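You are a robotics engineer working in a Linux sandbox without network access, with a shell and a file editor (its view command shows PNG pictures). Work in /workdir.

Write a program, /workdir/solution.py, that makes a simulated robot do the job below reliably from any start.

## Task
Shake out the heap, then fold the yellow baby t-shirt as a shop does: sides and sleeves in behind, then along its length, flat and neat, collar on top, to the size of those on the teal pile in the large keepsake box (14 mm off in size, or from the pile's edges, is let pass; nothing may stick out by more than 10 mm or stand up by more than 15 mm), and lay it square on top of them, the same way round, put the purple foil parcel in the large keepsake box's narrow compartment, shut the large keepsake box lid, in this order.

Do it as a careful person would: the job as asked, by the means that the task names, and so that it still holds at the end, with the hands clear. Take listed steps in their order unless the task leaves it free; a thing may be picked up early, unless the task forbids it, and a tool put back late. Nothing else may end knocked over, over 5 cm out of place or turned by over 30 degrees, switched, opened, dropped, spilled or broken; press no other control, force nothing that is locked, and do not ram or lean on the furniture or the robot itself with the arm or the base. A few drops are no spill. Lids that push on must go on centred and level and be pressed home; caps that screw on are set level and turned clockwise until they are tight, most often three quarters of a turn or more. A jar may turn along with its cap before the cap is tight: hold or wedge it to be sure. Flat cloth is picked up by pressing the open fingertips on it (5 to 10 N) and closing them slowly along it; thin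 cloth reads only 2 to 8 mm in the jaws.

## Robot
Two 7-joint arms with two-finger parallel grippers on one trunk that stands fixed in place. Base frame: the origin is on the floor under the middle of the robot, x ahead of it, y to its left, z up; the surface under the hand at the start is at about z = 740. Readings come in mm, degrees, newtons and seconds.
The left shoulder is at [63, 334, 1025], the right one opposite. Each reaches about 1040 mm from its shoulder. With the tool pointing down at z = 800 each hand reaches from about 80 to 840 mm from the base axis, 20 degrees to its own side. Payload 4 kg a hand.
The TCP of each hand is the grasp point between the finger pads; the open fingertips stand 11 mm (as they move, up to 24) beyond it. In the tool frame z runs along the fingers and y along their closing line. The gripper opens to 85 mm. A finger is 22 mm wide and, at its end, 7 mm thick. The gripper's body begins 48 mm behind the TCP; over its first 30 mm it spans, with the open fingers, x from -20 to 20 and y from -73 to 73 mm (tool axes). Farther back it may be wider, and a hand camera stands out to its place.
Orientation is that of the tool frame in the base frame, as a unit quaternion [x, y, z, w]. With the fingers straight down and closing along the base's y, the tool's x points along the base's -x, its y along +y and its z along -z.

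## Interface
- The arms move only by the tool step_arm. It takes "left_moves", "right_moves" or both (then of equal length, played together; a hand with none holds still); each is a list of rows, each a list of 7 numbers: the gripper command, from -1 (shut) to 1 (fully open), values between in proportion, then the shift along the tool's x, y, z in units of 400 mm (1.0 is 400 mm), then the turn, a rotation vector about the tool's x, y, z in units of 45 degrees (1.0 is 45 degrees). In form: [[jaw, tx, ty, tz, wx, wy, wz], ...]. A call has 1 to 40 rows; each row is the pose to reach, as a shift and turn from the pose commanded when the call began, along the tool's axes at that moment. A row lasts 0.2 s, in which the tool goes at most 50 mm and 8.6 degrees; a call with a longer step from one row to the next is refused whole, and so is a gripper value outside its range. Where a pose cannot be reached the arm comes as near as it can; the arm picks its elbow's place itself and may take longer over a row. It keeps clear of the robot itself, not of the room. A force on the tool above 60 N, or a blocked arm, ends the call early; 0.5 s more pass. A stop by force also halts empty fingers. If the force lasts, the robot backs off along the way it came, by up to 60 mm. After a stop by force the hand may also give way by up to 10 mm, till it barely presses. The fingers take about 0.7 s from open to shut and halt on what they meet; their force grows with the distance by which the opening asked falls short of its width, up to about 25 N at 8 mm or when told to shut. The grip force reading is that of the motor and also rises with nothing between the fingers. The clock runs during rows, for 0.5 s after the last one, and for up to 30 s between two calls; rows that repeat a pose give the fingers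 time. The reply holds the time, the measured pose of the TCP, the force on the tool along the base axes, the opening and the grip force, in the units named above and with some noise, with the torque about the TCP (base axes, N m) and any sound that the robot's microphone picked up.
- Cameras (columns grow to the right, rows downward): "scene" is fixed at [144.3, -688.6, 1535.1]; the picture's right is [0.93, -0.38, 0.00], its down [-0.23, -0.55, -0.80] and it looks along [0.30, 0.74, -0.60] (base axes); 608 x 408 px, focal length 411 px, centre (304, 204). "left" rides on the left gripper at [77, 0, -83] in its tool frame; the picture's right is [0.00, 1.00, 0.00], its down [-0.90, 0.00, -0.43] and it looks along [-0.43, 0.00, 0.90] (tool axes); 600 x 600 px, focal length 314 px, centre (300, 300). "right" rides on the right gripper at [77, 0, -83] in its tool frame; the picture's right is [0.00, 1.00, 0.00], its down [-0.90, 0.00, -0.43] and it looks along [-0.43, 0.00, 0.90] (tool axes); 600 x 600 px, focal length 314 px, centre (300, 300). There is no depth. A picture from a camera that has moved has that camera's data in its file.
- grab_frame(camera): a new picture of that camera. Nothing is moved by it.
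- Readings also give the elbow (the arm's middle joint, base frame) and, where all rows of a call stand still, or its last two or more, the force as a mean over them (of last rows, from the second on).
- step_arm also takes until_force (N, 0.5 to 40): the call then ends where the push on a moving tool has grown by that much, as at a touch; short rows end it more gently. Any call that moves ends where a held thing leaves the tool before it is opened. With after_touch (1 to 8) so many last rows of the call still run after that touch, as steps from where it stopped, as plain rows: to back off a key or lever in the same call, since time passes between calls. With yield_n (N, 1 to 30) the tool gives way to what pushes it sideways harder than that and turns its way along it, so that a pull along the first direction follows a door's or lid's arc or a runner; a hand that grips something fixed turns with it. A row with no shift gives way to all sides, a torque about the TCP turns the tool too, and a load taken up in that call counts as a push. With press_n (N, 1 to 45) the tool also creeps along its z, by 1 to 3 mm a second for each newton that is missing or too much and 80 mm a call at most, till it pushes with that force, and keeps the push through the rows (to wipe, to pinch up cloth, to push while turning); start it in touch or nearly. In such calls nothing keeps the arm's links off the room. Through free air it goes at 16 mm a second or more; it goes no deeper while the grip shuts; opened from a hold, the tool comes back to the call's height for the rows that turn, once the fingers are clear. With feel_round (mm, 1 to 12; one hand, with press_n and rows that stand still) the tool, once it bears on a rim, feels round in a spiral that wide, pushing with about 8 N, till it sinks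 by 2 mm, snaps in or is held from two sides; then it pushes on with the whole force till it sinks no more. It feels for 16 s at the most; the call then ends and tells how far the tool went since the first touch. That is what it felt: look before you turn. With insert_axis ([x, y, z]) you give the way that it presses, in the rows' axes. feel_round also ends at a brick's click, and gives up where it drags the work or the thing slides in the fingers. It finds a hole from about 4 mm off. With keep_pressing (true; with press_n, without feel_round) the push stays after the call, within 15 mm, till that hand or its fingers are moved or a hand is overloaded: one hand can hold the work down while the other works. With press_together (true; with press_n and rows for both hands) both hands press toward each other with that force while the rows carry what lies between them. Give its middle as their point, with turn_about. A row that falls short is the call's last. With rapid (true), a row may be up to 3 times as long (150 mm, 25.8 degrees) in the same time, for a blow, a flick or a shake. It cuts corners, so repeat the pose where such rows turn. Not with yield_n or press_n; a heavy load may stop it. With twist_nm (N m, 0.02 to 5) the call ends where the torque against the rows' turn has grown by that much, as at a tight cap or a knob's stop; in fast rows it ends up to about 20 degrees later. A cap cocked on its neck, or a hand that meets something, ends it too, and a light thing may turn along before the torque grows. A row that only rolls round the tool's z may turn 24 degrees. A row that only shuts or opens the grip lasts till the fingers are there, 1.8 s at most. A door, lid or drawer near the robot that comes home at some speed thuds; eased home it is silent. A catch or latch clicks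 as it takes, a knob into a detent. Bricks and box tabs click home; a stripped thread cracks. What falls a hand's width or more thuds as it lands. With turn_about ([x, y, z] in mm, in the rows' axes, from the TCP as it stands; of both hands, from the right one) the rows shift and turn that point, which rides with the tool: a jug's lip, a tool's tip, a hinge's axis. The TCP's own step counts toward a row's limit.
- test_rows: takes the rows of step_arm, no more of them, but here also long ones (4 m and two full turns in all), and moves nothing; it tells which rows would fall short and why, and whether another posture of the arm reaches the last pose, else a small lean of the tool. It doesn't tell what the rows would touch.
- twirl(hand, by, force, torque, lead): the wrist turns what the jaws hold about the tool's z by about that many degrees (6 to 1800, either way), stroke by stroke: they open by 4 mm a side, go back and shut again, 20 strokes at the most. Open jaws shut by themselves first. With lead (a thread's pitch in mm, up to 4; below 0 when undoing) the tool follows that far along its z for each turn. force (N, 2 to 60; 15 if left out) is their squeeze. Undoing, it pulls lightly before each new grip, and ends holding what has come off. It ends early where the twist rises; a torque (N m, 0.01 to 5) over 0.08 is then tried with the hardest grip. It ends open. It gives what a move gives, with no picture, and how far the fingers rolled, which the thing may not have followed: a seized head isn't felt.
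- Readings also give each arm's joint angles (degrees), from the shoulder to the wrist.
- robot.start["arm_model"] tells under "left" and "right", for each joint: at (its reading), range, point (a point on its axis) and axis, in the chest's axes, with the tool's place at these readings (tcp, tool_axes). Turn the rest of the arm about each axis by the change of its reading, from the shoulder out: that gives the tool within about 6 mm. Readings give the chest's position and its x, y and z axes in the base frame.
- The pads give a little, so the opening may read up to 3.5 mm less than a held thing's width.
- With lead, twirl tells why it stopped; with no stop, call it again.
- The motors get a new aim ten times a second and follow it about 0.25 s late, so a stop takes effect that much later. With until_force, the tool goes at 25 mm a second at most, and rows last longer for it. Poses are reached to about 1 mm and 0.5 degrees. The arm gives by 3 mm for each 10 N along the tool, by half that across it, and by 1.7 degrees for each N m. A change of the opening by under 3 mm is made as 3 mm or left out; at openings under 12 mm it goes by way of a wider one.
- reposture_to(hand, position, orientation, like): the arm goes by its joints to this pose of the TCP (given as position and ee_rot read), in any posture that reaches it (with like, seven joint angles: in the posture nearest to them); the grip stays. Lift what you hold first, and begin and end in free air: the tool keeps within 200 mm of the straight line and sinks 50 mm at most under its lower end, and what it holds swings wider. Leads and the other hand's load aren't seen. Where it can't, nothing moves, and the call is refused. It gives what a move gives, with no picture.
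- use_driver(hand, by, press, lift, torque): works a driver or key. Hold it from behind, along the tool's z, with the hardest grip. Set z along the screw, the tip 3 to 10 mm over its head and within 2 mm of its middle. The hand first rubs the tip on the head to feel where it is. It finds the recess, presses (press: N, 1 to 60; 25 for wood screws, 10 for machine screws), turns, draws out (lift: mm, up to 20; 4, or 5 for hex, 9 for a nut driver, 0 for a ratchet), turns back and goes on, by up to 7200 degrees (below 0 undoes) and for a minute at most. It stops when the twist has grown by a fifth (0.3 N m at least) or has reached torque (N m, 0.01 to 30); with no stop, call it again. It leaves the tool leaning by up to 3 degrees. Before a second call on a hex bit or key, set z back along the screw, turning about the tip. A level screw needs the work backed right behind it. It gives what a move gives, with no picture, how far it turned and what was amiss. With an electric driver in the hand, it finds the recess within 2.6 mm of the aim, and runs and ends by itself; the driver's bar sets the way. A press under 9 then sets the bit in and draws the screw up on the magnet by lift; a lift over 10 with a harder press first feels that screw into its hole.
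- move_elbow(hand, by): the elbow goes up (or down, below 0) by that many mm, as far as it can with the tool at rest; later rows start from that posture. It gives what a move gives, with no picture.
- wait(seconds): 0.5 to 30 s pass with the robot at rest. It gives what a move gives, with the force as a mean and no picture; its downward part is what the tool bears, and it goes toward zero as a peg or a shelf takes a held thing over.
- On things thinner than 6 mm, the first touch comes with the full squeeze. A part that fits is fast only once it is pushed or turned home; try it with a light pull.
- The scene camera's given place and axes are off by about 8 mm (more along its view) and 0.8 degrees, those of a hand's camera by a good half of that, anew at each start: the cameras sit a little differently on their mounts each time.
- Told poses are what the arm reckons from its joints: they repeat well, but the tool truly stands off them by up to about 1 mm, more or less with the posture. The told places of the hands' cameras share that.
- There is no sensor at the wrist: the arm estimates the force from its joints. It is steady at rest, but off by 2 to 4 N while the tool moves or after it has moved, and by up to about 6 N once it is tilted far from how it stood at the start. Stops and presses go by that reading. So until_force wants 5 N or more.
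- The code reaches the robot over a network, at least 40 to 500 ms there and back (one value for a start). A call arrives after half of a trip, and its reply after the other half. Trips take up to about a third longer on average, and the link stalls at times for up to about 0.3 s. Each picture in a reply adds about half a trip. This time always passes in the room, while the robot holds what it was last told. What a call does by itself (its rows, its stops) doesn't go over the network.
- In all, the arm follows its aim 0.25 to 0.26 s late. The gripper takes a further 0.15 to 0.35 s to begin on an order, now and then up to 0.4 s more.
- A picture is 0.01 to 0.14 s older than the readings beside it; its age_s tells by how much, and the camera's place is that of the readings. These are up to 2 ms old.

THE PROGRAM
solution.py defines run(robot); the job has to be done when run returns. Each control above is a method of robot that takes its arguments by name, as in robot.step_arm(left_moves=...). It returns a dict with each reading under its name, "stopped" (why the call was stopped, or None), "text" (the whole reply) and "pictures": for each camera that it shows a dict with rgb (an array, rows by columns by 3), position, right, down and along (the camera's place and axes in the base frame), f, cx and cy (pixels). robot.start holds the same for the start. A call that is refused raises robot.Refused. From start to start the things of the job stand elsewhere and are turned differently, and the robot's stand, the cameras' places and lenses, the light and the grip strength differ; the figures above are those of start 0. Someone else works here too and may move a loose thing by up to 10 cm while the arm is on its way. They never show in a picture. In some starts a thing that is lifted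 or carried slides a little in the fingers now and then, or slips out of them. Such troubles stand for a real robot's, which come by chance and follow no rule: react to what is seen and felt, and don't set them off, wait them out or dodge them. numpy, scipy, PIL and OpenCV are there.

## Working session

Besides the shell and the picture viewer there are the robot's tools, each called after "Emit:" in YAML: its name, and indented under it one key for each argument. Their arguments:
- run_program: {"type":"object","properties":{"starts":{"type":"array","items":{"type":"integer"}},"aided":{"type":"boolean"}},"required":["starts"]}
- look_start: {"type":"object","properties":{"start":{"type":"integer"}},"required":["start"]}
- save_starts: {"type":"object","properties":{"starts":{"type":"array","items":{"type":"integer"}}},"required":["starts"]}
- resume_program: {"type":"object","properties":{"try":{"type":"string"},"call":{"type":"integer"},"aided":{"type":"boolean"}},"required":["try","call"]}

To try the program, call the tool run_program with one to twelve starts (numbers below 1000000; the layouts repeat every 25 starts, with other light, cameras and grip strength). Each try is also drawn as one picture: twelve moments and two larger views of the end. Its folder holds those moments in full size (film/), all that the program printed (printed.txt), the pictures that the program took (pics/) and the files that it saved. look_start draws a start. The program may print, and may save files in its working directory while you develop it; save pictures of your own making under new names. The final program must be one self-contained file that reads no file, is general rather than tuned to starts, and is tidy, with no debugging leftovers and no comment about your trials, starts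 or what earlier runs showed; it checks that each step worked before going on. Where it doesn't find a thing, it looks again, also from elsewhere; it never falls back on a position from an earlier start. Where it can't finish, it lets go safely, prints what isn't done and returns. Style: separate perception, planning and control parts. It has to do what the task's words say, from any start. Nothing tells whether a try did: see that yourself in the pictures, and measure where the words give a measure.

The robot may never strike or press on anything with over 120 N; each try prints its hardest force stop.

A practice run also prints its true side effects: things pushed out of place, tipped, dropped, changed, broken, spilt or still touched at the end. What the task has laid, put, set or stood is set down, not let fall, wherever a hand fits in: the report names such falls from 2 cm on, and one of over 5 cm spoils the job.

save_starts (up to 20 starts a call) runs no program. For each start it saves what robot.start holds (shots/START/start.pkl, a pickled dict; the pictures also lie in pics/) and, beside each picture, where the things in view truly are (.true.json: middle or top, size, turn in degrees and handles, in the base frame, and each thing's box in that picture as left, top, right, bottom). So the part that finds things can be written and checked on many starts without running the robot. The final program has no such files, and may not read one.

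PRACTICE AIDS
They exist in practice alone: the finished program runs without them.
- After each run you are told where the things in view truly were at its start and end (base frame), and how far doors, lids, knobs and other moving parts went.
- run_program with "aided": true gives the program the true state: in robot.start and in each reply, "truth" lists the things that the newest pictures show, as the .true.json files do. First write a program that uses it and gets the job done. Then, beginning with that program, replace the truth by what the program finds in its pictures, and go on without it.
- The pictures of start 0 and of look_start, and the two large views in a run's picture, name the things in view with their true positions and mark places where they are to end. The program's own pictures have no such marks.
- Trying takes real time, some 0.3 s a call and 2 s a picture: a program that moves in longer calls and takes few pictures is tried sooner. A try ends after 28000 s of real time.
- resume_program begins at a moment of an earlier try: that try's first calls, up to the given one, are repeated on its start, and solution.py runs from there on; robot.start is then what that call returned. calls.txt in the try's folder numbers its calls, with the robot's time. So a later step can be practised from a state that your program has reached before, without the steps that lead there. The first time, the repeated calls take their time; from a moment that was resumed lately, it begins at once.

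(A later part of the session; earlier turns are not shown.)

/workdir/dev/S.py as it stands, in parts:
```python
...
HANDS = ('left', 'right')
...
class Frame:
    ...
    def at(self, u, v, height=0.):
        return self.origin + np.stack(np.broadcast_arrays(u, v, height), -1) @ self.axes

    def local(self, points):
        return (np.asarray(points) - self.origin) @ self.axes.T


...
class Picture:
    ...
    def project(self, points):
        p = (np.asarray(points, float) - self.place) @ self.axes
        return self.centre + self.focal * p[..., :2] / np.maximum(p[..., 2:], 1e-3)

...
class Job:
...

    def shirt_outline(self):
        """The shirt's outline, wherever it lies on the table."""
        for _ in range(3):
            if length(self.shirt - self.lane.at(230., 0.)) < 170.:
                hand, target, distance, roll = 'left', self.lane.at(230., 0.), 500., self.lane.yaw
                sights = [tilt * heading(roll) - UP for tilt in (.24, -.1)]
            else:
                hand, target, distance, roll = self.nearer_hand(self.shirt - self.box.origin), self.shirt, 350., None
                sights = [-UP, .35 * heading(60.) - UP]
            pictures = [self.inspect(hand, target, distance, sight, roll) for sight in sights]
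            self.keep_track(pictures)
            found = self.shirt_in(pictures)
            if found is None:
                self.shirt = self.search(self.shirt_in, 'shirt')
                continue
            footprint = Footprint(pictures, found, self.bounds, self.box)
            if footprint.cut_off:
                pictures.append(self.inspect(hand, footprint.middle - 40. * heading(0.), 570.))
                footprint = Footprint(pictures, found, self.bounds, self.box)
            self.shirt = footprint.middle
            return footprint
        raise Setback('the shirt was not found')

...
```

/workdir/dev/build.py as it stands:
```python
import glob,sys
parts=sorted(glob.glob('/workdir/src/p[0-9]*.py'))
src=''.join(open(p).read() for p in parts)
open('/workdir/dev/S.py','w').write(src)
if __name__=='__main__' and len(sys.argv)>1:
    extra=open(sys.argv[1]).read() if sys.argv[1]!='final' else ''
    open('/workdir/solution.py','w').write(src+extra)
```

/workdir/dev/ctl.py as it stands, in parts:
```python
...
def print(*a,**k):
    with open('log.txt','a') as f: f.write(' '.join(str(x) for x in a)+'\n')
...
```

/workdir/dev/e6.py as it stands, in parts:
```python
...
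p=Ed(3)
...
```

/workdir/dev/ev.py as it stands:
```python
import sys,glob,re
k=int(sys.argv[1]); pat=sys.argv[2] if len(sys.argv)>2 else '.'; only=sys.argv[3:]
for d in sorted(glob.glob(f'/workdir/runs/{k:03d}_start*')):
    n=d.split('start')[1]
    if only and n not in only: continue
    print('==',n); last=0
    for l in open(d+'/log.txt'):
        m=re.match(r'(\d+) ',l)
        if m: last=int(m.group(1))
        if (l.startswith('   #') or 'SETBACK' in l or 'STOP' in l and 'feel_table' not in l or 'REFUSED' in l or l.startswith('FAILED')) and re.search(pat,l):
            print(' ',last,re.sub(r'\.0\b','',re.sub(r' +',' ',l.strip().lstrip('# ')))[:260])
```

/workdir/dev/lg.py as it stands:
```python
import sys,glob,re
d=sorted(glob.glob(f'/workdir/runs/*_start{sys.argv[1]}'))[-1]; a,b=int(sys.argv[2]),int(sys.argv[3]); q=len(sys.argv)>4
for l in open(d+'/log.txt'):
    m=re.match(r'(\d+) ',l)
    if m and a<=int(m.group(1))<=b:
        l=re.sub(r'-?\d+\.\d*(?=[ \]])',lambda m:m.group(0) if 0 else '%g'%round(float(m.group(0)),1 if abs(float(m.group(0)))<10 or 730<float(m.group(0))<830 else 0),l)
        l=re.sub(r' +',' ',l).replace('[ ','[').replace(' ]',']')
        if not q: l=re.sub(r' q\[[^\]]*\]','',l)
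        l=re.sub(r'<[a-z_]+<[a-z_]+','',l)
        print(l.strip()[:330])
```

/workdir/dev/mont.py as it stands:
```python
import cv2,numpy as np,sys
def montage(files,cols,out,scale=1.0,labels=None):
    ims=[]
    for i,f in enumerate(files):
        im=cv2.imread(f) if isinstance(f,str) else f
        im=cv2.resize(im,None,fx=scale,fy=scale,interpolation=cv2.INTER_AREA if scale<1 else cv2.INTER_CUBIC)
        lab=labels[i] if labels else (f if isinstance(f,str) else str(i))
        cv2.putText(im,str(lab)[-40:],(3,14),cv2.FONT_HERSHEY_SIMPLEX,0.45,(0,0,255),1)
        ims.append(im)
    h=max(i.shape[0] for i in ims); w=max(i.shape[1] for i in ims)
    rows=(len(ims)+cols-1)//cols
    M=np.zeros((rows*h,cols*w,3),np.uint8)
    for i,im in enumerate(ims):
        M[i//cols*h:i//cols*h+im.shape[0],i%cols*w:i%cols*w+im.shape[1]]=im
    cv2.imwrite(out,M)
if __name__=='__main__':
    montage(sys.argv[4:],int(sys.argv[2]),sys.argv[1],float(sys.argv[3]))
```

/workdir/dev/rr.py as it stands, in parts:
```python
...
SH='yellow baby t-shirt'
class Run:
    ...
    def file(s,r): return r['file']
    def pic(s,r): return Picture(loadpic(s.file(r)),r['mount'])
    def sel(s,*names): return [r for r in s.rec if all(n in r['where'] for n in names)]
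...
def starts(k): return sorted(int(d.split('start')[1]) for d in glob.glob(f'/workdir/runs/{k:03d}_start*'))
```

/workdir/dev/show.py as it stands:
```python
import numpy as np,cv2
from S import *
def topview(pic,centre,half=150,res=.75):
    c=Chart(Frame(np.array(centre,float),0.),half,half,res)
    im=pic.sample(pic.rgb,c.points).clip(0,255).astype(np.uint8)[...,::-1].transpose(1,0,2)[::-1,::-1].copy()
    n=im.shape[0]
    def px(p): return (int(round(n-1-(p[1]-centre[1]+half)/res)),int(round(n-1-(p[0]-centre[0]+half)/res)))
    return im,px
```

View /workdir/view/a.png

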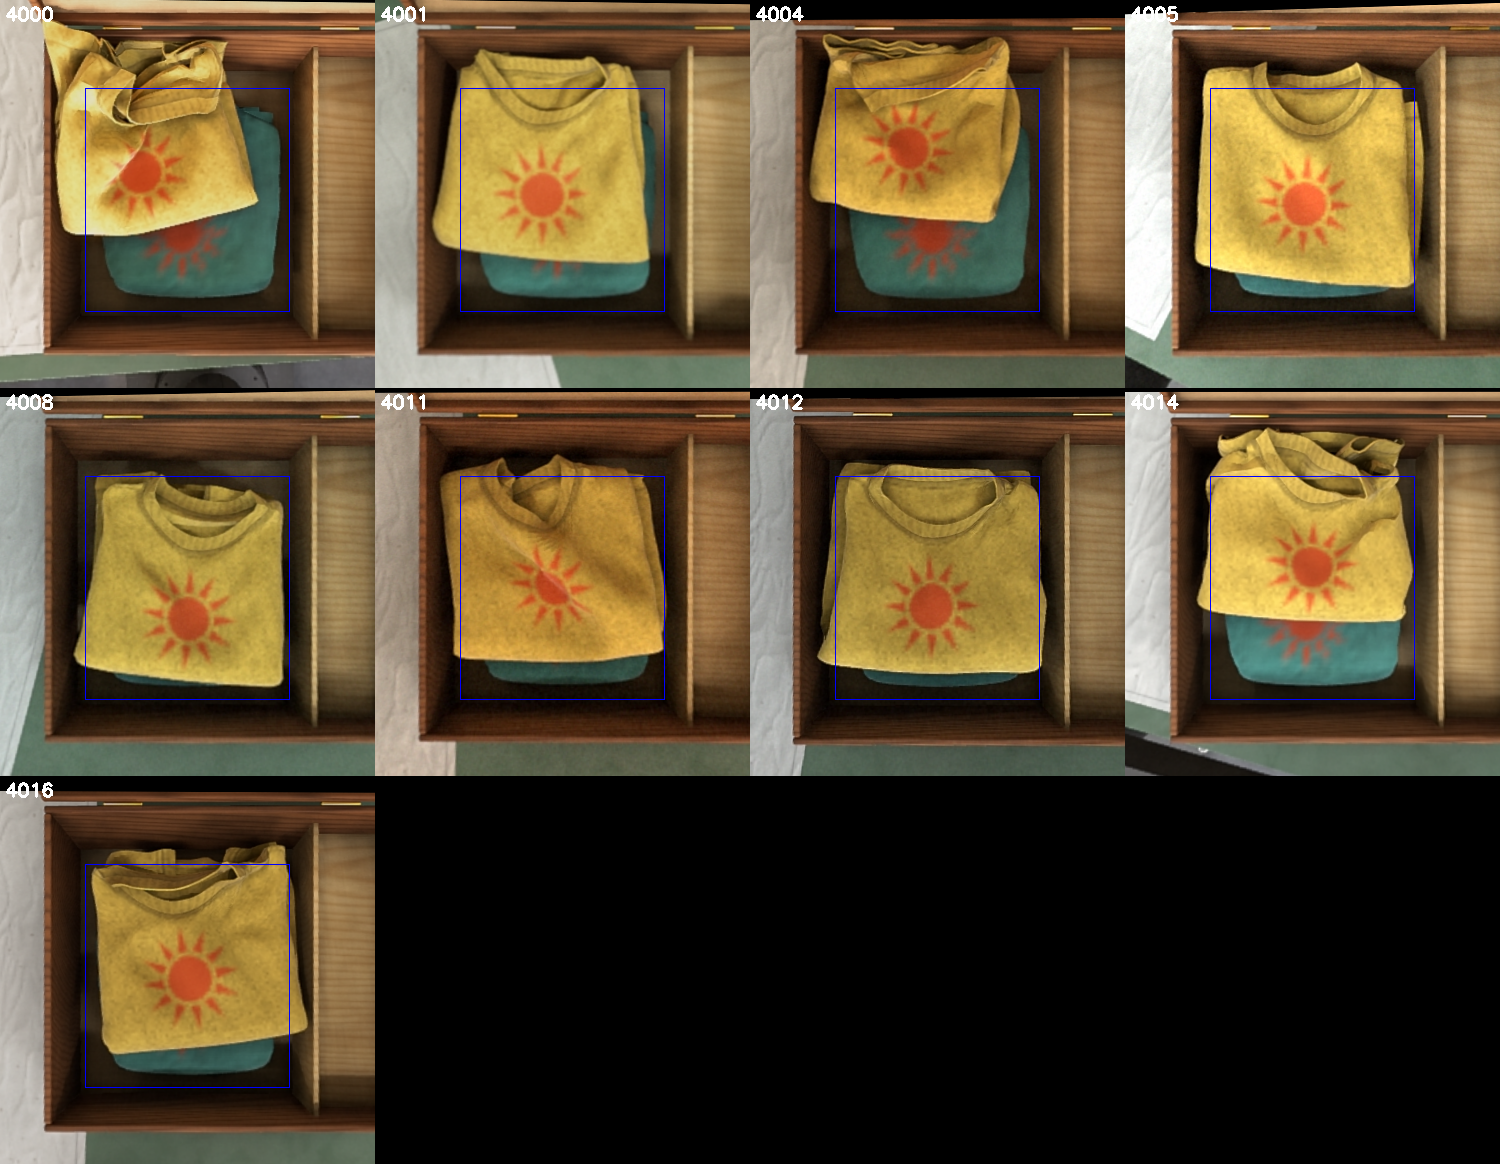

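```bash
cd /workdir/dev; python3 lg.py 4004 103 118 | cut -c1-260; python3 lg.py 4001 113 127 | cut -c1-260; python3 lg.py 4012 151 168 | cut -c1-260; cat > t51.py <<'E'
from rr import *
k=int(sys.argv[1]); ims=[];labs=[]
for n in starts(k):
    R=Run(n,f'{k:03d}'); rs=R.sel('gather_shoulders')[:2]
    for r in rs:
        ims.append(cv2.imread(R.file(r))[:460]); labs.append(f"{n} {r['n']} {r['cam']}")
montage(ims,6,'/workdir/view/a.png',.5,labs)
E
python3 t51.py 23
```

```text
103 [293|1402] take_cloth step 18 l[753.4 158 802.5 95 0.4 -3.8] F[-1.4 0.2 0.1] w34 el28 g0.2 r[762.8 55 799.6 -117 9.3 19] F[-0.4 -1.6 1] w34 el16 g0
104 [302|1501] take_cloth step 9 l[754.2 157 745.1 94 0.6 -3.9] F[-1.8 0.2 6.8] w2 el32 g40 r[762.9 57 747.1 -116 9.4 19] F[-1.7 -0.1 7.5] w3.2 el18 g8.6
105 [307|1564] carry_cloth step 16 l[478 140 768.1 94 0.3 0.8] F[0.1 0.5 -0.1] w2 el64 g39 r[483 35 768.2 -92 -0.3 4.1] F[0.8 -1 0.3] w3.2 el35 g7.6
106 [312|1662] gather_shoulders step 21 l[478 139 746.5 94 7.7 0.7] F[-6.7 1 17] w6.5 el76 g16 r[483 38 746.1 -91 7.5 4.9] F[-3.7 -1.7 14] w7.6 el51 g14
107 [313|1682] carry_cloth move 0 l[479 139 746.5 94 7.7 0.7] F[-6.7 1 17] w6.5 el76 g16
108 [315|1718] carry_cloth step 5 l[540 144 836 94 7.4 0.7] F[-2.1 -0.5 0] w4 el85 g40 r[545 39 835 -91 7.2 4.6] F[0.2 -1.1 -0.7] w6.5 el53 g9.6
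109 [315|1724] gather_shoulders PIC left
110 [315|1733] gather_shoulders PIC right
111 [318|1757] carry_cloth move 0 l[541 144 835 94 7.4 0.9] F[-1.2 0 0.3] w4 el75 g40
112 [323|1847] carry_cloth step 19 l[445 -200 1009 98 6.6 -0.8] F[-1.1 0.7 -1] w4 el41 g39 r[460 -303 1009 -84 4.6 3.4] F[0.5 -0.7 0.8] w6.5 el29 g9.6
113 [323|1853] fold_onto_pile<stack_shirt PIC left
114 [323|1860] fold_onto_pile<stack_shirt PIC right
115 [327|1921] carry_cloth step 11 l[634 -173 804 98 25 2] F[-1.2 0.4 2.9] w4 el71 g40 r[648 -276 802.3 -82 25 5.4] F[-0.5 0 2.4] w6.5 el17 g9.8
116 [331|2008] fold_onto_pile<stack_shirt step 7 l[683 -167 892 98 28 1.1] F[-1.9 0.6 0.6] w24 el51 g0.1 r[698 -269 890 -82 24 4.7] F[-0.2 -1.9 -1.7] w24 el49 g0.1
117 [335|2015] send step 13 l[340 229 1170 20 0.3 0.2] F[-0.9 0.7 -1.3] w85 el8 g0 r[489 -210 972 8.2 24 -8.2] F[0.2 -1.6 -1.3] w85 el17 g0.1
118 [335|2016] inspect PIC right
113 [307|1431] take_cloth step 14 l[753.2 238 801 93 0.1 0.5] F[-0.4 2.4 -1.8] w34 el51 g0.1 r[749 132 799.7 -102 7.1 31] F[-1.4 1.4 0.8] w34 el8 g0.2
114 [316|1514] take_cloth step 9 l[753 237 743.9 93 0.2 0.4] F[-2.7 0.5 7.9] w5.2 el55 g7.4 r[748.5 134 748.2 -103 7.5 31] F[-2.2 1.5 7.3] w4.4 el10 g5.4
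115 [319|1549] carry_cloth step 16 l[468 222 768.1 93 0.1 1] F[0.4 -0.3 0.9] w3.6 el93 g3.4 r[474 116 767.3 -89 -0.6 12] F[-1.7 1.9 0.6] w4 el12 g4.1
116 [324|1626] gather_shoulders step 21 l[467 221 746.4 93 7.3 1.3] F[-5.2 0.6 16] w7.2 el91 g9.2 r[473 119 747.1 -89 7.4 13] F[-6.7 0.3 12] w8.5 el27 g12
117 [326|1663] carry_cloth move 0 l[467 221 746.5 93 7.3 1.3] F[-4.4 0 15] w7.2 el44 g9.3
118 [329|1700] carry_cloth step 5 l[530 226 835 93 7 1.4] F[-0.7 1.1 -0.5] w5.6 el55 g4.7 r[535 120 834 -90 7.1 12] F[-1.9 2 -0.2] w8.1 el32 g10
119 [329|1704] gather_shoulders PIC left
120 [329|1710] gather_shoulders PIC right
121 [334|1783] carry_cloth step 19 l[450 -94 1008 73 5.1 -0.2] F[-0.8 -0.1 0.1] w5.2 el31 g4.5 r[419 -195 1008 -108 7.5 6] F[-1.2 0.8 -0.2] w8.1 el11 g10
122 [334|1787] fold_onto_pile<stack_shirt PIC left
123 [334|1792] fold_onto_pile<stack_shirt PIC right
124 [338|1844] carry_cloth step 11 l[632 -151 802.5 73 24 -5.7] F[-0.4 2.3 1.6] w5.6 el51 g4.7 r[602 -252 801.5 -107 26 -2.2] F[-3.1 1.2 3.3] w8.1 el48 g10
125 [340|1894] fold_onto_pile<stack_shirt step 7 l[680 -165 892 73 24 -5.6] F[0 1.5 -1] w24 el35 g0.1 r[650 -266 892 -107 26 -2.5] F[-1.5 1 0] w24 el61 g0
126 [344|1909] send step 13 l[339 230 1170 20 0.2 -0.1] F[1 0.8 -1.5] w85 el3 g0.1 r[493 -127 977 -17 16 -16] F[-0.7 0 0.8] w85 el27 g0
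127 [344|1911] inspect PIC right
151 [396|2154] take_cloth step 13 l[792.9 278 800.1 103 4.1 -16] F[-0.3 -0.4 -0.9] w34 el32 g0.1 r[787.6 176 801.7 62 17 33] F[0.9 2.2 1.1] w34 el46 g0
152 [404|2228] take_cloth step 9 l[793.5 276 746.3 104 3.8 -16] F[-3.5 -0.8 5.6] w6 el32 g3.7 r[787.7 177 749.1 63 17 33] F[0.7 2.4 6.9] w5.6 el47 g4.4
153 [408|2260] carry_cloth step 15 l[517 302 768.5 88 -1 -9.4] F[-0.9 -1.7 -1.3] w3.2 el69 g33 r[509 199 768.4 81 2.1 21] F[2 1 1.5] w3.2 el79 g33
154 [414|2322] gather_shoulders step 22 l[517 302 747 88 7.1 -9.9] F[-6.5 -0.1 13] w6.8 el49 g27 r[508 202 748.4 81 11 21] F[-1.2 3.5 8.3] w8 el58 g8.8
155 [415|2342] carry_cloth step 5 l[579 296 835 88 6.5 -10] F[-0.5 -1.7 -1.8] w6.4 el68 g26 r[571 194 835 81 10 21] F[-0.4 2.5 0.3] w7.2 el62 g7
156 [415|2345] gather_shoulders PIC left
157 [415|2350] gather_shoulders PIC right
158 [422|2419] carry_cloth step 22 l[482 -101 1010 100 6.8 -9.9] F[0.4 -2.1 -2.5] w6.4 el64 g26 r[502 -204 1010 99 2.2 20] F[-0.1 3.4 0] w7.2 el77 g6.8
159 [422|2424] fold_onto_pile<stack_shirt PIC left
160 [422|2429] fold_onto_pile<stack_shirt PIC right
161 [424|2441] carry_cloth move 0 r[502 -204 1010 99 2.2 20] F[0.2 3.4 1.6] w7.2 el71 g6.6
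162 [426|2479] carry_cloth step 11 l[670 -69 803.5 99 27 -7.9] F[-1.2 -0.9 -0.9] w6 el84 g24 r[689 -171 803.5 100 21 22] F[-0.5 1.6 3.5] w7.2 el105 g6.9
163 [430|2526] fold_onto_pile<stack_shirt step 7 l[719 -62 892 99 27 -7.8] F[0.8 0.3 -1.8] w24 el75 g0.1 r[739.2 -163 893 100 22 23] F[0.1 1 -1.1] w24 el87 g0
164 [431|2527] send move 0 l[720 -62 892 99 27 -7.8] F[0.3 0.6 -1.2] w24 el61 g0
165 [433|2528] send move 0 r[739.1 -163 893 100 22 23] F[2.2 1.1 0.1] w24 el49 g0.2
166 [437|2531] send step 15 l[339 233 1172 20 0 -0.2] F[0.3 -0.1 -0.8] w85 el4 g0.1 r[528 -107 973 9.9 24 -7.6] F[1 -1.3 1] w85 el84 g0.1
167 [438|2532] send move 0 r[529 -107 973 9.9 24 -7.6] F[2 0 0.9] w85 el80 g0
168 [438|2533] inspect PIC right
```

View /workdir/view/a.png

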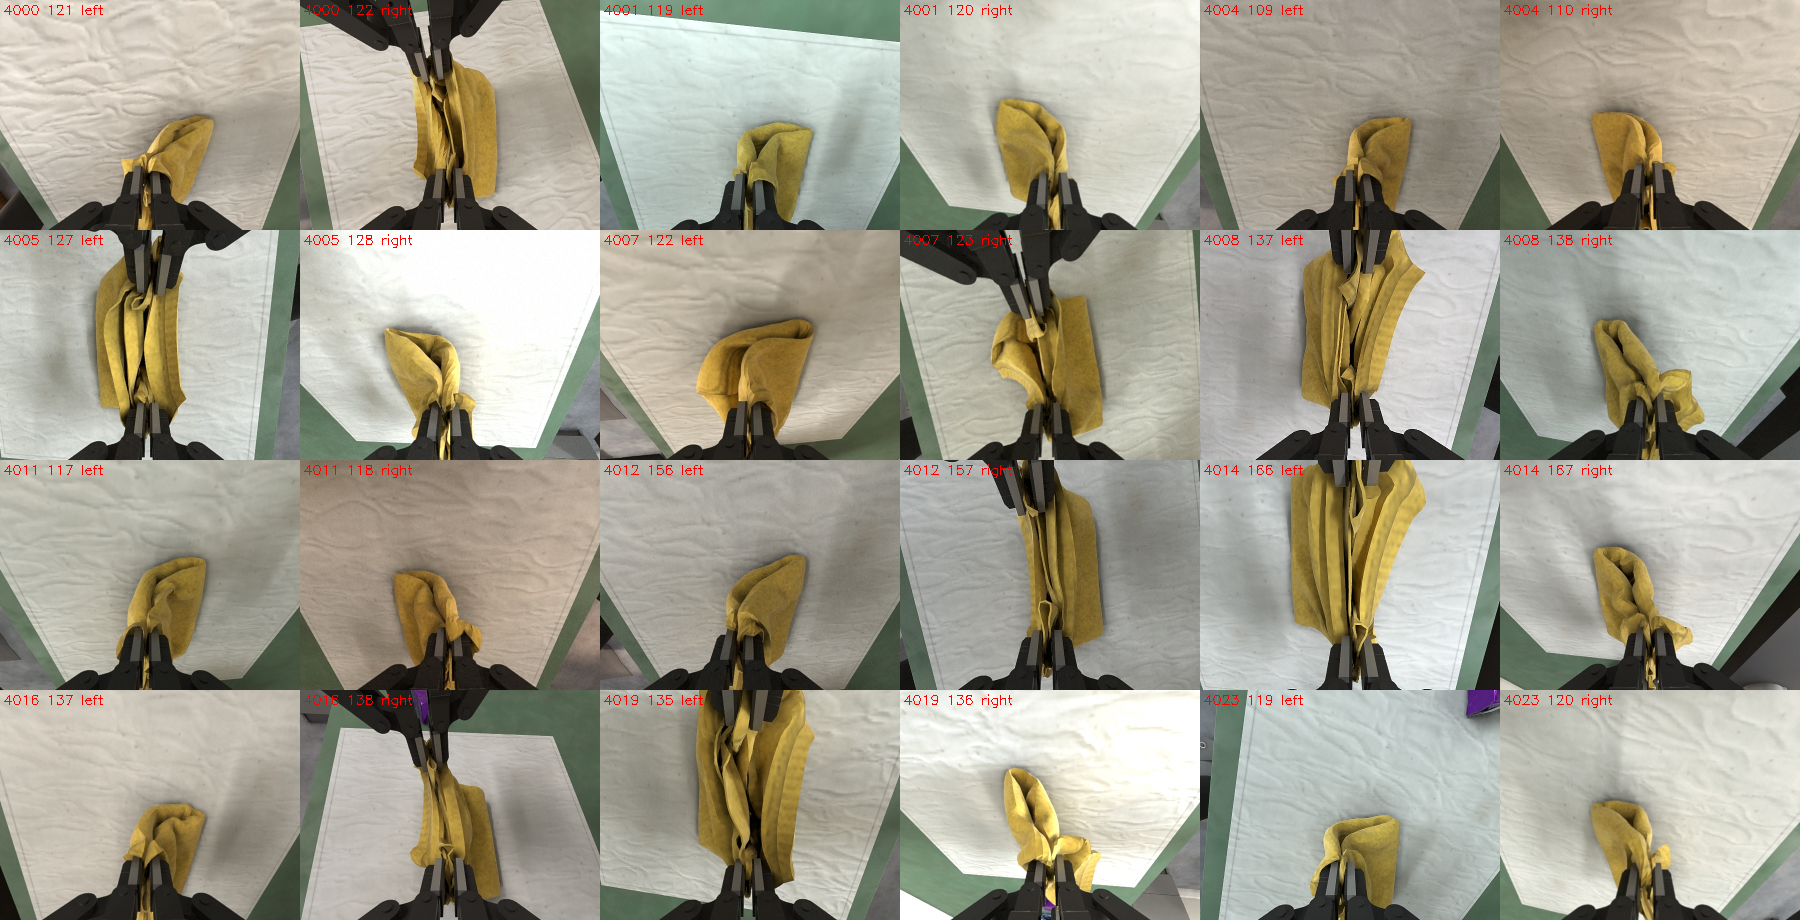

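```bash
cd /workdir/dev; cat > t52.py <<'E'
from rr import *
k=int(sys.argv[1]); ims=[];labs=[]
for n in starts(k):
    R=Run(n,f'{k:03d}')
    rs=[r for r in R.rec if r['where'][0]=='fold_onto_pile'][:2]
    st=R.sel('measure_stack','neaten_stack')[:1]
    if not st: continue
    for r in rs: ims.append(cv2.imread(R.file(r))[:520]); labs.append(f"{n} {r['n']} {r['cam']}")
    for r in (rs[0],st[0]):
        pile=R.st(r,'pile'); T=r['truth']
        t=T.get(SH) or (rs[1]['truth'].get(SH))
        if n==starts(k)[0] and r is rs[0]: print(t, T.keys())
        if not t: continue
        print(n,r['n'],'hands',[pile.local(r['pose'][h][:3]).round().tolist() for h in HANDS] if r is rs[0] else '',{a:pile.local(np.array(t[a])).round().astype(int).tolist() for a in t if a in('middle','corners','top_edge','own_corners')},t.get('size'))
montage(ims,6,'/workdir/view/a.png',.5,labs)
E
python3 t52.py 23 | cut -c1-700
```

```text
{'name': 'yellow baby t-shirt', 'centre': [365.0, 25.0, 946.0], 'corners': [[341.0, -51.0, 879.0], [366.0, -53.0, 966.0], [410.0, 98.0, 892.0], [339.0, 88.0, 1002.0]], 'top_z': 1028.0, 'own_corners': [[359.0, 62.0, 1021.0], [362.0, -5.0, 1021.0], [358.0, 70.0, 959.0], [366.0, -20.0, 935.0]], 'lies_open': 0.1, 'neck': [338.0, 36.0, 1004.0]} dict_keys(['yellow baby t-shirt', 'purple foil parcel', "large keepsake box's narrow compartment", 'large keepsake box lid', 'large keepsake box', 'folded teal t-shirt'])
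4000 125 hands [[-150.0, 52.0, 225.0], [-150.0, -52.0, 225.0]] {'corners': [[-162, -77, 95], [-137, -77, 182], [-103, 76, 108], [-173, 61, 218]], 'own_corners': [[-152, 37, 237], [-144, -30, 237], [-153, 45, 175], [-139, -45, 151]]} None
4000 131 hands  {'corners': [[-1, -54, 15], [120, -28, 33], [127, 103, 53], [-22, 102, 10]], 'own_corners': [[111, 64, 47], [108, 19, 37], [48, 75, 27], [45, -3, 9]]} None
4001 122 hands [[-150.0, 52.0, 225.0], [-150.0, -52.0, 225.0]] {'corners': [[-163, -87, 117], [-141, -91, 104], [-119, 70, 102], [-164, 71, 142]], 'own_corners': [[-144, 34, 237], [-141, -18, 220], [-145, 21, 139], [-145, -36, 143]]} None
4001 127 hands  {'corners': [[-44, -66, 12], [111, -53, -2], [121, 75, 3], [-33, 99, 14]], 'own_corners': [[118, 49, 14], [90, 2, 6], [9, 48, 12], [-2, -7, 5]]} None
4004 113 hands [[-150.0, 52.0, 225.0], [-150.0, -52.0, 225.0]] {'corners': [[-156, 80, 127], [-160, -68, 138], [-123, -79, 119], [-121, 90, 120]], 'own_corners': [[-146, 13, 230], [-143, -22, 224], [-145, 35, 157], [-137, -40, 161]]} None
4004 118 hands  {'corners': [[2, 99, 10], [-12, -46, 9], [107, -55, 6], [121, 85, 22]], 'own_corners': [[111, 34, 25], [114, -13, 28], [55, 58, 15], [55, -21, 5]]} None
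4005 130 hands [[-150.0, 52.0, 225.0], [-150.0, -52.0, 225.0]] {'corners': [[-164, 74, 154], [-177, -79, 110], [-145, -94, 106], [-122, 76, 101]], 'own_corners': [[-149, 37, 228], [-149, -41, 236], [-153, 24, 147], [-133, -25, 165]]} None
4005 135 hands  {'corners': [[-48, 91, 17], [-60, -83, 15], [80, -85, 9], [100, 81, 22]], 'own_corners': [[77, 35, 12], [80, -46, 11], [14, 32, 12], [32, -9, 5]]} None
4008 355 hands [[-150.0, 52.0, 225.0], [-150.0, -52.0, 225.0]] {'corners': [[-158, 69, 132], [-172, -64, 217], [-115, -76, 110], [-127, 75, 108]], 'own_corners': [[-153, 41, 250], [-146, -17, 240], [-155, 29, 153], [-143, -36, 171]]} None
4008 360 hands  {'corners': [[-57, 88, 19], [-74, -75, 14], [76, -71, 7], [93, 74, 4]], 'own_corners': [[93, 25, 14], [82, -18, 16], [-12, 34, 14], [3, -31, 9]]} None
4011 122 hands [[-150.0, 52.0, 225.0], [-150.0, -52.0, 225.0]] {'corners': [[-159, 68, 225], [-163, -71, 235], [-106, -85, 117], [-120, 78, 108]], 'own_corners': [[-152, 15, 234], [-143, -33, 240], [-150, 27, 161], [-139, -42, 168]]} None
4011 127 hands  {'corners': [[-52, 83, 14], [-47, -78, 21], [95, -60, -5], [90, 100, 8]], 'own_corners': [[84, 21, 16], [93, -29, 10], [22, 40, 14], [57, -11, 9]]} None
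4012 159 hands [[-150.0, 52.0, 225.0], [-150.0, -52.0, 225.0]] {'corners': [[-168, 73, 168], [-170, -75, 122], [-136, -78, 146], [-125, 94, 114]], 'own_corners': [[-155, 39, 246], [-153, -22, 237], [-142, 9, 154], [-145, -32, 158]]} None
4012 168 hands  {'corners': [[-56, 95, 13], [-63, -76, 23], [93, -73, 10], [101, 76, 0]], 'own_corners': [[98, 41, 11], [90, -25, 17], [-7, 11, 9], [-9, -27, 9]]} None
4014 177 hands [[-150.0, 52.0, 225.0], [-150.0, -52.0, 225.0]] {'corners': [[-164, 78, 175], [-164, -76, 152], [-130, -69, 119], [-123, 83, 123]], 'own_corners': [[-152, 33, 246], [-154, -33, 253], [-161, 28, 179], [-138, 56, 146]]} None
4014 183 hands  {'corners': [[-9, 91, 16], [-23, -69, 22], [120, -68, 17], [120, 67, 20]], 'own_corners': [[115, 32, 40], [101, -34, 42], [31, 30, 22], [9, 56, 9]]} None
4016 140 hands [[-150.0, 52.0, 225.0], [-150.0, -52.0, 225.0]] {'corners': [[-165, -79, 132], [-138, -88, 116], [-114, 64, 108], [-157, 75, 198]], 'own_corners': [[-156, 31, 248], [-155, -43, 226], [-146, 7, 199], [-127, 1, 154]]} None
4016 146 hands  {'corners': [[-60, 58, 12], [-39, -94, 22], [110, -72, 9], [101, 66, -3]], 'own_corners': [[103, 20, 9], [103, -43, 15], [47, 2, 16], [-1, -3, 5]]} None
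```

View /workdir/view/a.png

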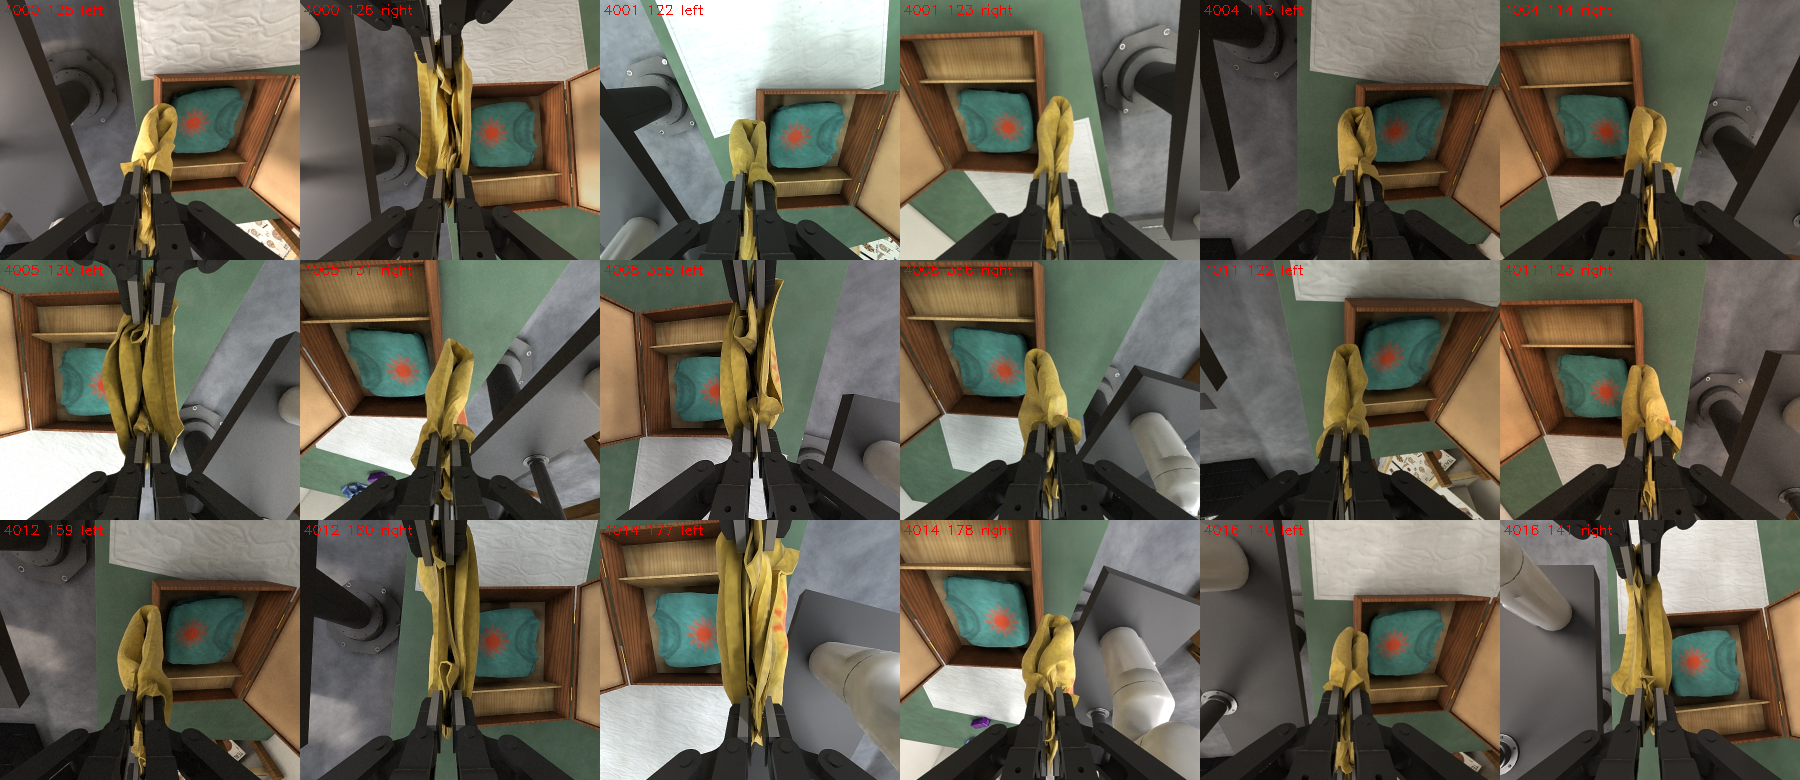

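```bash
cd /workdir/runs; for d in 01[3-9]_* 02[0-2]_*; do echo $d $(stat -c '%y' $d/printed.txt | cut -c12-19) $(stat -c '%y' $d/log.txt | cut -c12-19) $(head -1 $d/log.txt | cut -c1-30) $(grep -E '^[0-9]+ \[' $d/log.txt | tail -1 | cut -c1-30); done; ls 023_start4001; head -5 023_start4001/calls.txt; sed -n 120,126p 023_start4001/calls.txt | cut -c1-150; python3 ../dev/ev.py 23 'turn_over|stroke_in|neaten_strip' 4001 4005 4012 4016| cut -c1-200 | head -70
```

```text
013_start3033 13:00:05 13:16:09 1 [236|2] send<inspect<shirt_o 22 [301|316] inspect PIC right
014_start3135 13:34:20 13:34:20 1 [221|1] send<inspect<shirt_o 7 [252|185] take_cloth<fold_in
015_start3033 13:37:55 13:46:32 1 [236|2] send<inspect<shirt_o 22 [302|515] inspect<box_view<
016_start3033 13:48:58 13:55:12 1 [264|1] send<inspect<box_vie 17 [310|259] inspect<box_view<
017_start3033 13:57:36 14:02:14 1 [236|1] send<inspect<shirt_o 22 [296|277] inspect PIC right
018_start3033 14:11:55 14:11:55 1 [295|2] send step 6 l[ 339.8 19 [320|182] step 2 r[ 438.1
019_start3033 14:15:10 14:21:45 1 [235|2] send<inspect<shirt_o 42 [338|393] inspect PIC right
020_start3033 14:37:00 14:43:13 1 [273|2] send<inspect<shirt_o 30 [350|289] inspect PIC right
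021_start3033 14:45:53 14:52:36 1 [273|2] send<inspect<shirt_o 25 [325|402] inspect PIC right
022_start3033 14:53:56 14:59:12 1 [273|2] send<inspect<shirt_o 26 [325|315] inspect PIC right
calls.txt
film
film.png
log.txt
pics
printed.txt
rec.pkl
solution.py
1 7.3 s reposture_to
2 16.0 s reposture_to
3 16.9 s step_arm
4 17.1 s grab_frame
5 17.4 s grab_frame
120 329.2 s grab_frame
121 334.3 s step_arm
122 334.5 s grab_frame
123 334.8 s grab_frame
124 337.8 s step_arm
125 340.5 s step_arm
126 344.0 s step_arm
== 4001
  63 turn_over [324.5, -115.3, 79, 11, 22]
  74 turn_over [134.1, -183.7, 82, 13, 25]
  82 turn_over [335.1, 112.2, 79, 11, 22]
  90 turn_over [142.2, 193.1, 82, 13, 25]
  97 stroke_in [1, 220, 84]
  99 stroke_in [-1, 155, 88]
  110 neaten_strip [[72, 74, 78, 77, 77, 74, 75, 75, 74, 72, 69], [64, 72, 77, 76, 78, 77, 76, 74, 74, 70, 68]]
== 4005
  67 turn_over [329, -118.2, 79, 11, 22]
  78 turn_over [143.5, -183.2, 82, 13, 25]
  89 turn_over [333.9, 118.4, 79, 11, 22]
  97 turn_over [138.5, 181.3, 82, 13, 25]
  104 stroke_in [1, 225, 91]
  107 stroke_in [-1, 150, 89]
  118 neaten_strip [[73, 75, 80, 80, 79, 77, 75, 70, 78, 79, 80], [76, 79, 78, 76, 74, 76, 79, 79, 77, 75, 74]]
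== 4012
  102 turn_over [325.8, -120.3, 79, 11, 22]
  110 turn_over [139.5, -176, 82, 13, 25]
  119 turn_over [334.4, 116.1, 79, 11, 22]
  127 turn_over [142.7, 181, 82, 13, 25]
  134 stroke_in [1, 235, 87]
  137 stroke_in [-1, 205, 85]
  148 neaten_strip [[75, 77, 78, 78, 77, 76, 71, 72, 73, 75, 74], [76, 77, 77, 76, 78, 76, 74, 73, 72, 71, 70]]
== 4016
  66 turn_over [327, -122, 79, 11, 22]
  75 turn_over [114, -153.7, 82, 13, 25]
  85 turn_over [332.4, 116.1, 79, 11, 22]
  94 turn_over [143.9, 180.1, 82, 13, 25]
  101 stroke_in [1, 115, 90]
  103 stroke_in [-1, 145, 93]
  109 stroke_in [1, 205, 80]
  111 stroke_in [-1, 240, 81]
  117 stroke_in [-1, 70, 81]
  128 neaten_strip [[76, 78, 79, 78, 76, 73, 76, 75, 75, 73, 69], [82, 80, 77, 75, 76, 77, 77, 76, 74, 72, 69]]
```

```bash
cd /workdir/dev; cat > t53.py <<'E'
from rr import *
k=int(sys.argv[1]); ims=[]
for n in starts(k):
    R=Run(n,f'{k:03d}'); rs=R.sel('neaten_strip','shirt_outline')
    if not rs: continue
    first=[r for r in rs if r['n']<rs[0]['n']+70]
    r=first[-2]; p=R.pic(r); lane=R.st(r,'lane')
    u,v=np.meshgrid(np.arange(450,-10,-1.),np.arange(150,-150,-1.),indexing='ij')
    px=p.project(lane.at(u,v,5.)).astype(np.float32); im=cv2.remap(p.rgb,px[...,0],px[...,1],cv2.INTER_LINEAR).astype(np.uint8).copy()
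    cv2.putText(im,f"{n} {r['n']}",(5,20),0,.6,(255,0,0),2); ims.append(im)
while len(ims)%6: ims.append(0*ims[0])
cv2.imwrite('/workdir/view/a.png',np.vstack([np.hstack(ims[i:i+6]) for i in range(0,len(ims),6)])[...,::-1])
E
python3 t53.py 23
```

```text
(no output)
```

View /workdir/view/a.png

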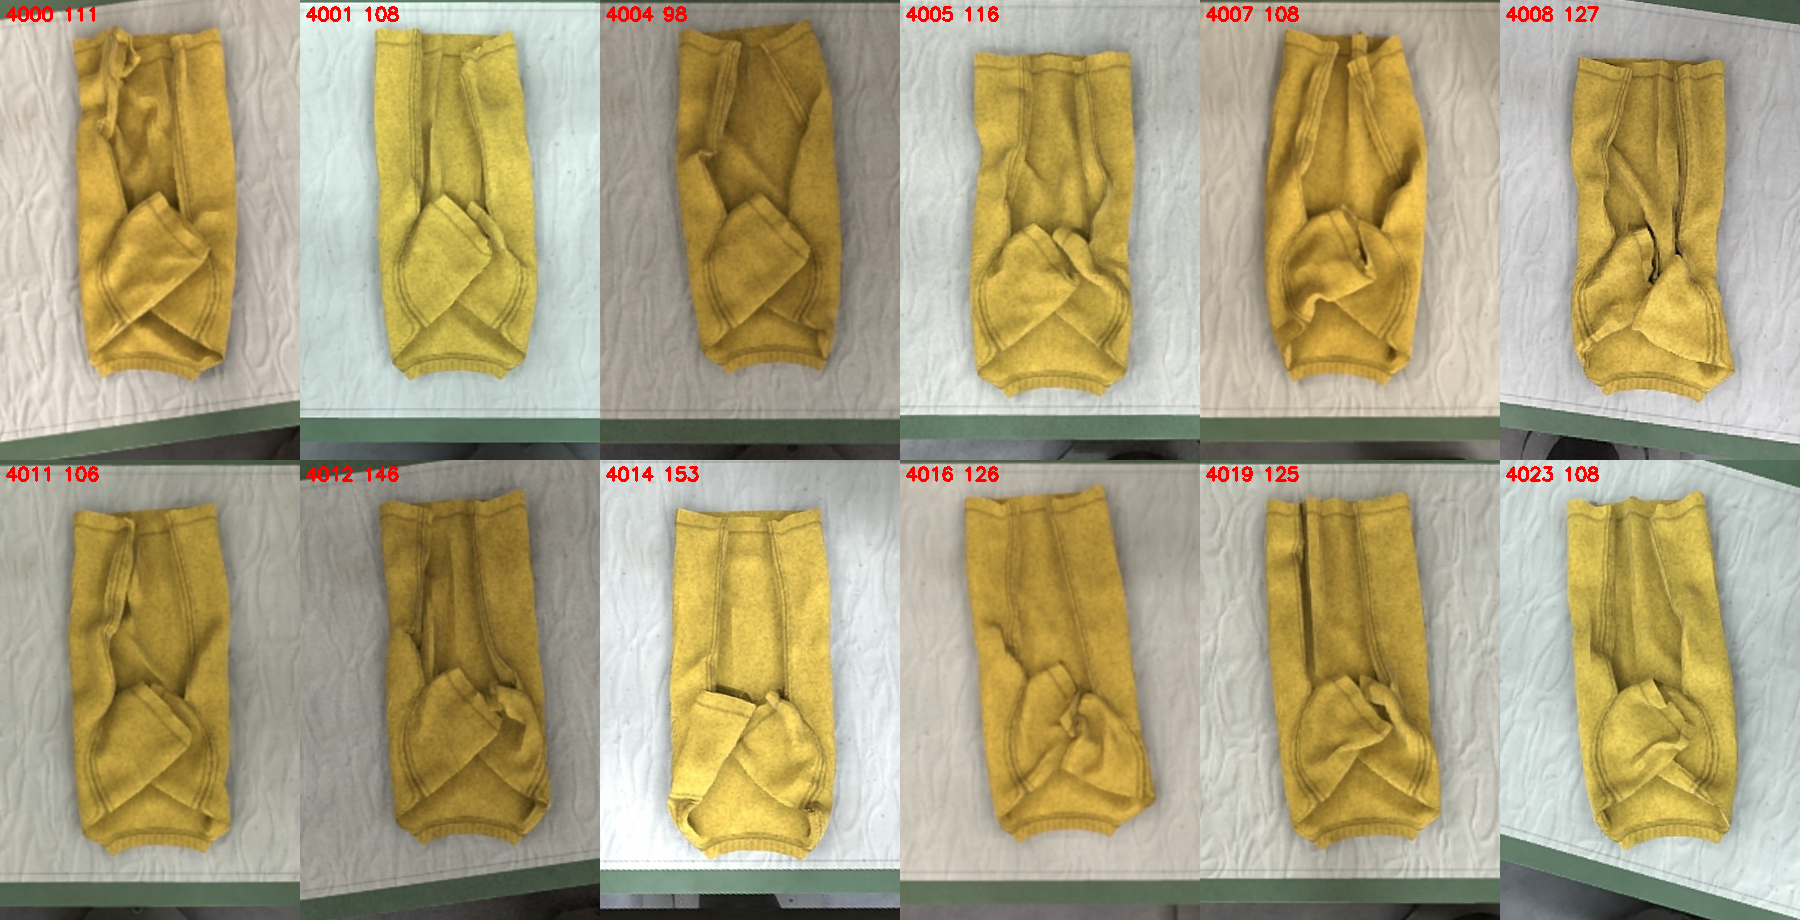

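```bash
cd /workdir/runs; for d in 01[3-9]_* 02[0-2]_*; do echo "=== $d"; sed -n '/^def resumed/,$p' $d/solution.py | cut -c1-200 | head -12; done; sed -n '/^def fold_M/,/^def resumed/p' 022_start3033/solution.py | cut -c1-220 | head -40; cd ../dev; cat > t54.py <<'E'
from rr import *
ims=[];labs=[]
for d in sorted(glob.glob('/workdir/runs/01[3-9]_*')+glob.glob('/workdir/runs/02[0-2]_*')):
    fs=sorted(glob.glob(d+'/pics/*_right.png'))
    if fs: ims.append(cv2.imread(fs[-1])[40:440,100:500]); labs.append(d[-14:])
montage(ims,5,'/workdir/view/a.png',.8,labs)
E
python3 t54.py
```

```text
=== 013_start3033
def resumed(job):
    fp = job.shirt_outline(); frame = strip_frame(fp, Frame(job.lane.at(55., 0.), job.lane.yaw))
    job.fold_in_half(frame, fp); job.lay_on_pile(frame); stereo(job, 'right', job.pile.at(0., 0., 20.), job.pile.yaw)
=== 014_start3135
def resumed(job):
    fp = job.shirt_outline(); frame = strip_frame(fp, Frame(job.lane.at(55., 0.), job.lane.yaw))
    job.fold_in_half(frame, fp); job.lay_on_pile(frame); stereo(job, 'right', job.pile.at(0., 0., 20.), job.pile.yaw)
=== 015_start3033
def resumed(job):
    fp = job.shirt_outline(); frame = strip_frame(fp, Frame(job.lane.at(55., 0.), job.lane.yaw))
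    up('half', sum=388., v=50.)
    job.fold_in_half(frame, fp); job.measure_box(); pile_F(job, frame)
=== 016_start3033
def resumed(job):
    job.measure_box()
    fp = job.shirt_outline(); frame = strip_frame(fp, Frame(job.lane.at(55., 0.), job.lane.yaw), (60., 150.))
    pile_O(job, frame)
=== 017_start3033
def resumed(job):
    fp = job.shirt_outline(); frame = strip_frame(fp, Frame(job.lane.at(55., 0.), job.lane.yaw))
    up('half', sum=402., v=50.)
    job.fold_in_half(frame, fp); job.measure_box()
    pile_O(job, frame, inset=43., opening=40., anchor=True, height=4., lean0=5., release=(24., 38., 0.), snap=False,
           steps=((-140., 235., 5.), (-88., 170., 5.), (-70., 125., 10.), (-15., 80., 20.), (32., 38., 25.), (42., 18., 25.)))
    stereo(job, 'right', job.pile.at(0., 0., 20.), job.pile.yaw)
=== 018_start3033
def resumed(job):
    P = job.pile
    pat(job, P, [(-52., 32.), (-52., -32.)]); stereo(job, 'right', P.at(0., 0., 20.), P.yaw)
    pat(job, P, [(-64., 20.), (-64., -20.), (-20., 30.), (-20., -30.), (70., 0.)], 30.); stereo(job, 'right', P.at(0., 0., 20.), P.yaw)
=== 019_start3033
def resumed(job):
    fp = job.shirt_outline(); frame = strip_frame(fp, Frame(job.lane.at(55., 0.), job.lane.yaw))
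    for s in (-1, 1): stroke(job, frame, [(155., s * 86., 36.), (155., s * 70., 8.), (155., s * 42., 6.)])
    lane_stereo(job, frame, 160.)
    pats(job, frame, [(70., 30.), (70., -30.), (105., 0.), (135., 25.), (135., -25.)])
    lane_stereo(job, frame, 160.)
    fp = job.shirt_outline(); frame = strip_frame(fp, frame)
    up('half', sum=420., v=48., lean1=25., drop=20., release=(22., 32., 0.))
    job.fold_in_half(frame, fp); job.measure_box()
    pile_O(job, frame, inset=58., opening=54., anchor=True, height=4., lean0=4., release=(24., 50., 0.), snap=False,
           steps=((-140., 225., 5.), (-92., 155., 5.), (-78., 112., 10.), (-28., 72., 20.), (18., 36., 25.), (28., 18., 25.)))
    stereo(job, 'right', job.pile.at(0., 0., 20.), job.pile.yaw)
=== 020_start3033
def resumed(job):
    fp = job.shirt_outline(); frame = strip_frame(fp, Frame(job.lane.at(55., 0.), job.lane.yaw))
    up('half', sum=397., v=48., lean1=25., drop=18., release=(22., 32., 0.))
    job.fold_in_half(frame, fp); job.measure_box()
    pile_O(job, frame, inset=42., opening=39., anchor=True, height=4., lean0=5., release=(24., 38., 0.), snap=True,
           steps=((-150., 225., 5.), (-135., 178., 5.), (-55., 132., 12.), (8., 76., 20.), (40., 34., 25.), (48., 17., 25.)))
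    stereo(job, 'right', job.pile.at(0., 0., 20.), job.pile.yaw)
=== 021_start3033
def resumed(job):
    fp = job.shirt_outline(); frame = strip_frame(fp, Frame(job.lane.at(55., 0.), job.lane.yaw))
    fold_M(job, frame, fp)
    stereo(job, 'right', job.pile.at(0., 0., 20.), job.pile.yaw)
=== 022_start3033
def resumed(job):
    fp = job.shirt_outline(); frame = strip_frame(fp, Frame(job.lane.at(55., 0.), job.lane.yaw))
    fold_M(job, frame, fp, press=3., lean0=7., reach=40.)
    stereo(job, 'right', job.pile.at(0., 0., 20.), job.pile.yaw)
def fold_M(self, frame, footprint, v=50., inset=8., opening=34., bite=48., reach=38., press=-.5, lean0=5., release=(24., 42., 0.), snap=True,
           steps=((-150., 225., 5.), (-135., 172., 5.), (-58., 128., 12.), (3., 74., 20.), (34., 34., 25.), (42., 17., 25.))):
    u = np.mean([extreme(footprint, frame, 1., .3 * side)[0] for side in (1, -1)]) - inset
    options = self.planner.pair_options(frame, [(u, v), (bite, v)])
    for hand, (runs, costs) in options.items():
        laying = [turned(runs[:, :1], self.pile.at(a, SIDE[hand] * v, h), wrap(self.pile.yaw - frame.yaw), lean * heading(self.pile.yaw)) for a, h, lean in steps]
        costs = costs + (wrap(runs[:, 0, 3] - frame.yaw - 90., 180.) / 10.) ** 2
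        runs[:, 1, 4:] += lean0 * frame.axes[0, :2]
        options[hand] = np.concatenate([runs, *laying], 1), costs
    self.furnish(hollow=True)
    grips = self.take_cloth(options, opening)
    arcs = {hand: flip_arc(run[0], run[1], 28., 0.) for hand, run in grips.items()}
    self.hands.carry(arcs, (0., 0., 0., 0., 12., 12.), 32.)
    self.hands.gather({hand: run[1] for hand, run in grips.items()}, -frame.axes[0], reach, press)
    self.hands.carry({hand: [shifted(run[1], frame.axes.T @ (a, 0., h)) for a, h in ((15., 45.), (62., 95.))] for hand, run in grips.items()}, (0., 0., 0., 8., 12., 12.), 32.)
    for h in HANDS: self.hands.look(h)
    ways = {hand: [shifted(run[1], frame.axes.T @ (a, 0., h)) for a, h in ((110., 160.), (110., 280.))] + list(run[2:]) for hand, run in grips.items()}
    cuts = (0, 4, 5, 6, 99) if snap else (0, 99)
    for a, b in zip(cuts, cuts[1:]):
        self.hands.carry({h: w[a:b] for h, w in ways.items()}, (0., 0., 0., 8., 12., 12.), 32.)
        if snap: scene(self)
    self.hands.release(HANDS, release[0], release[1] * heading(self.pile.yaw) + release[2] * UP, 90.)
    self.furnish(); self.box_view()
def resumed(job):
```

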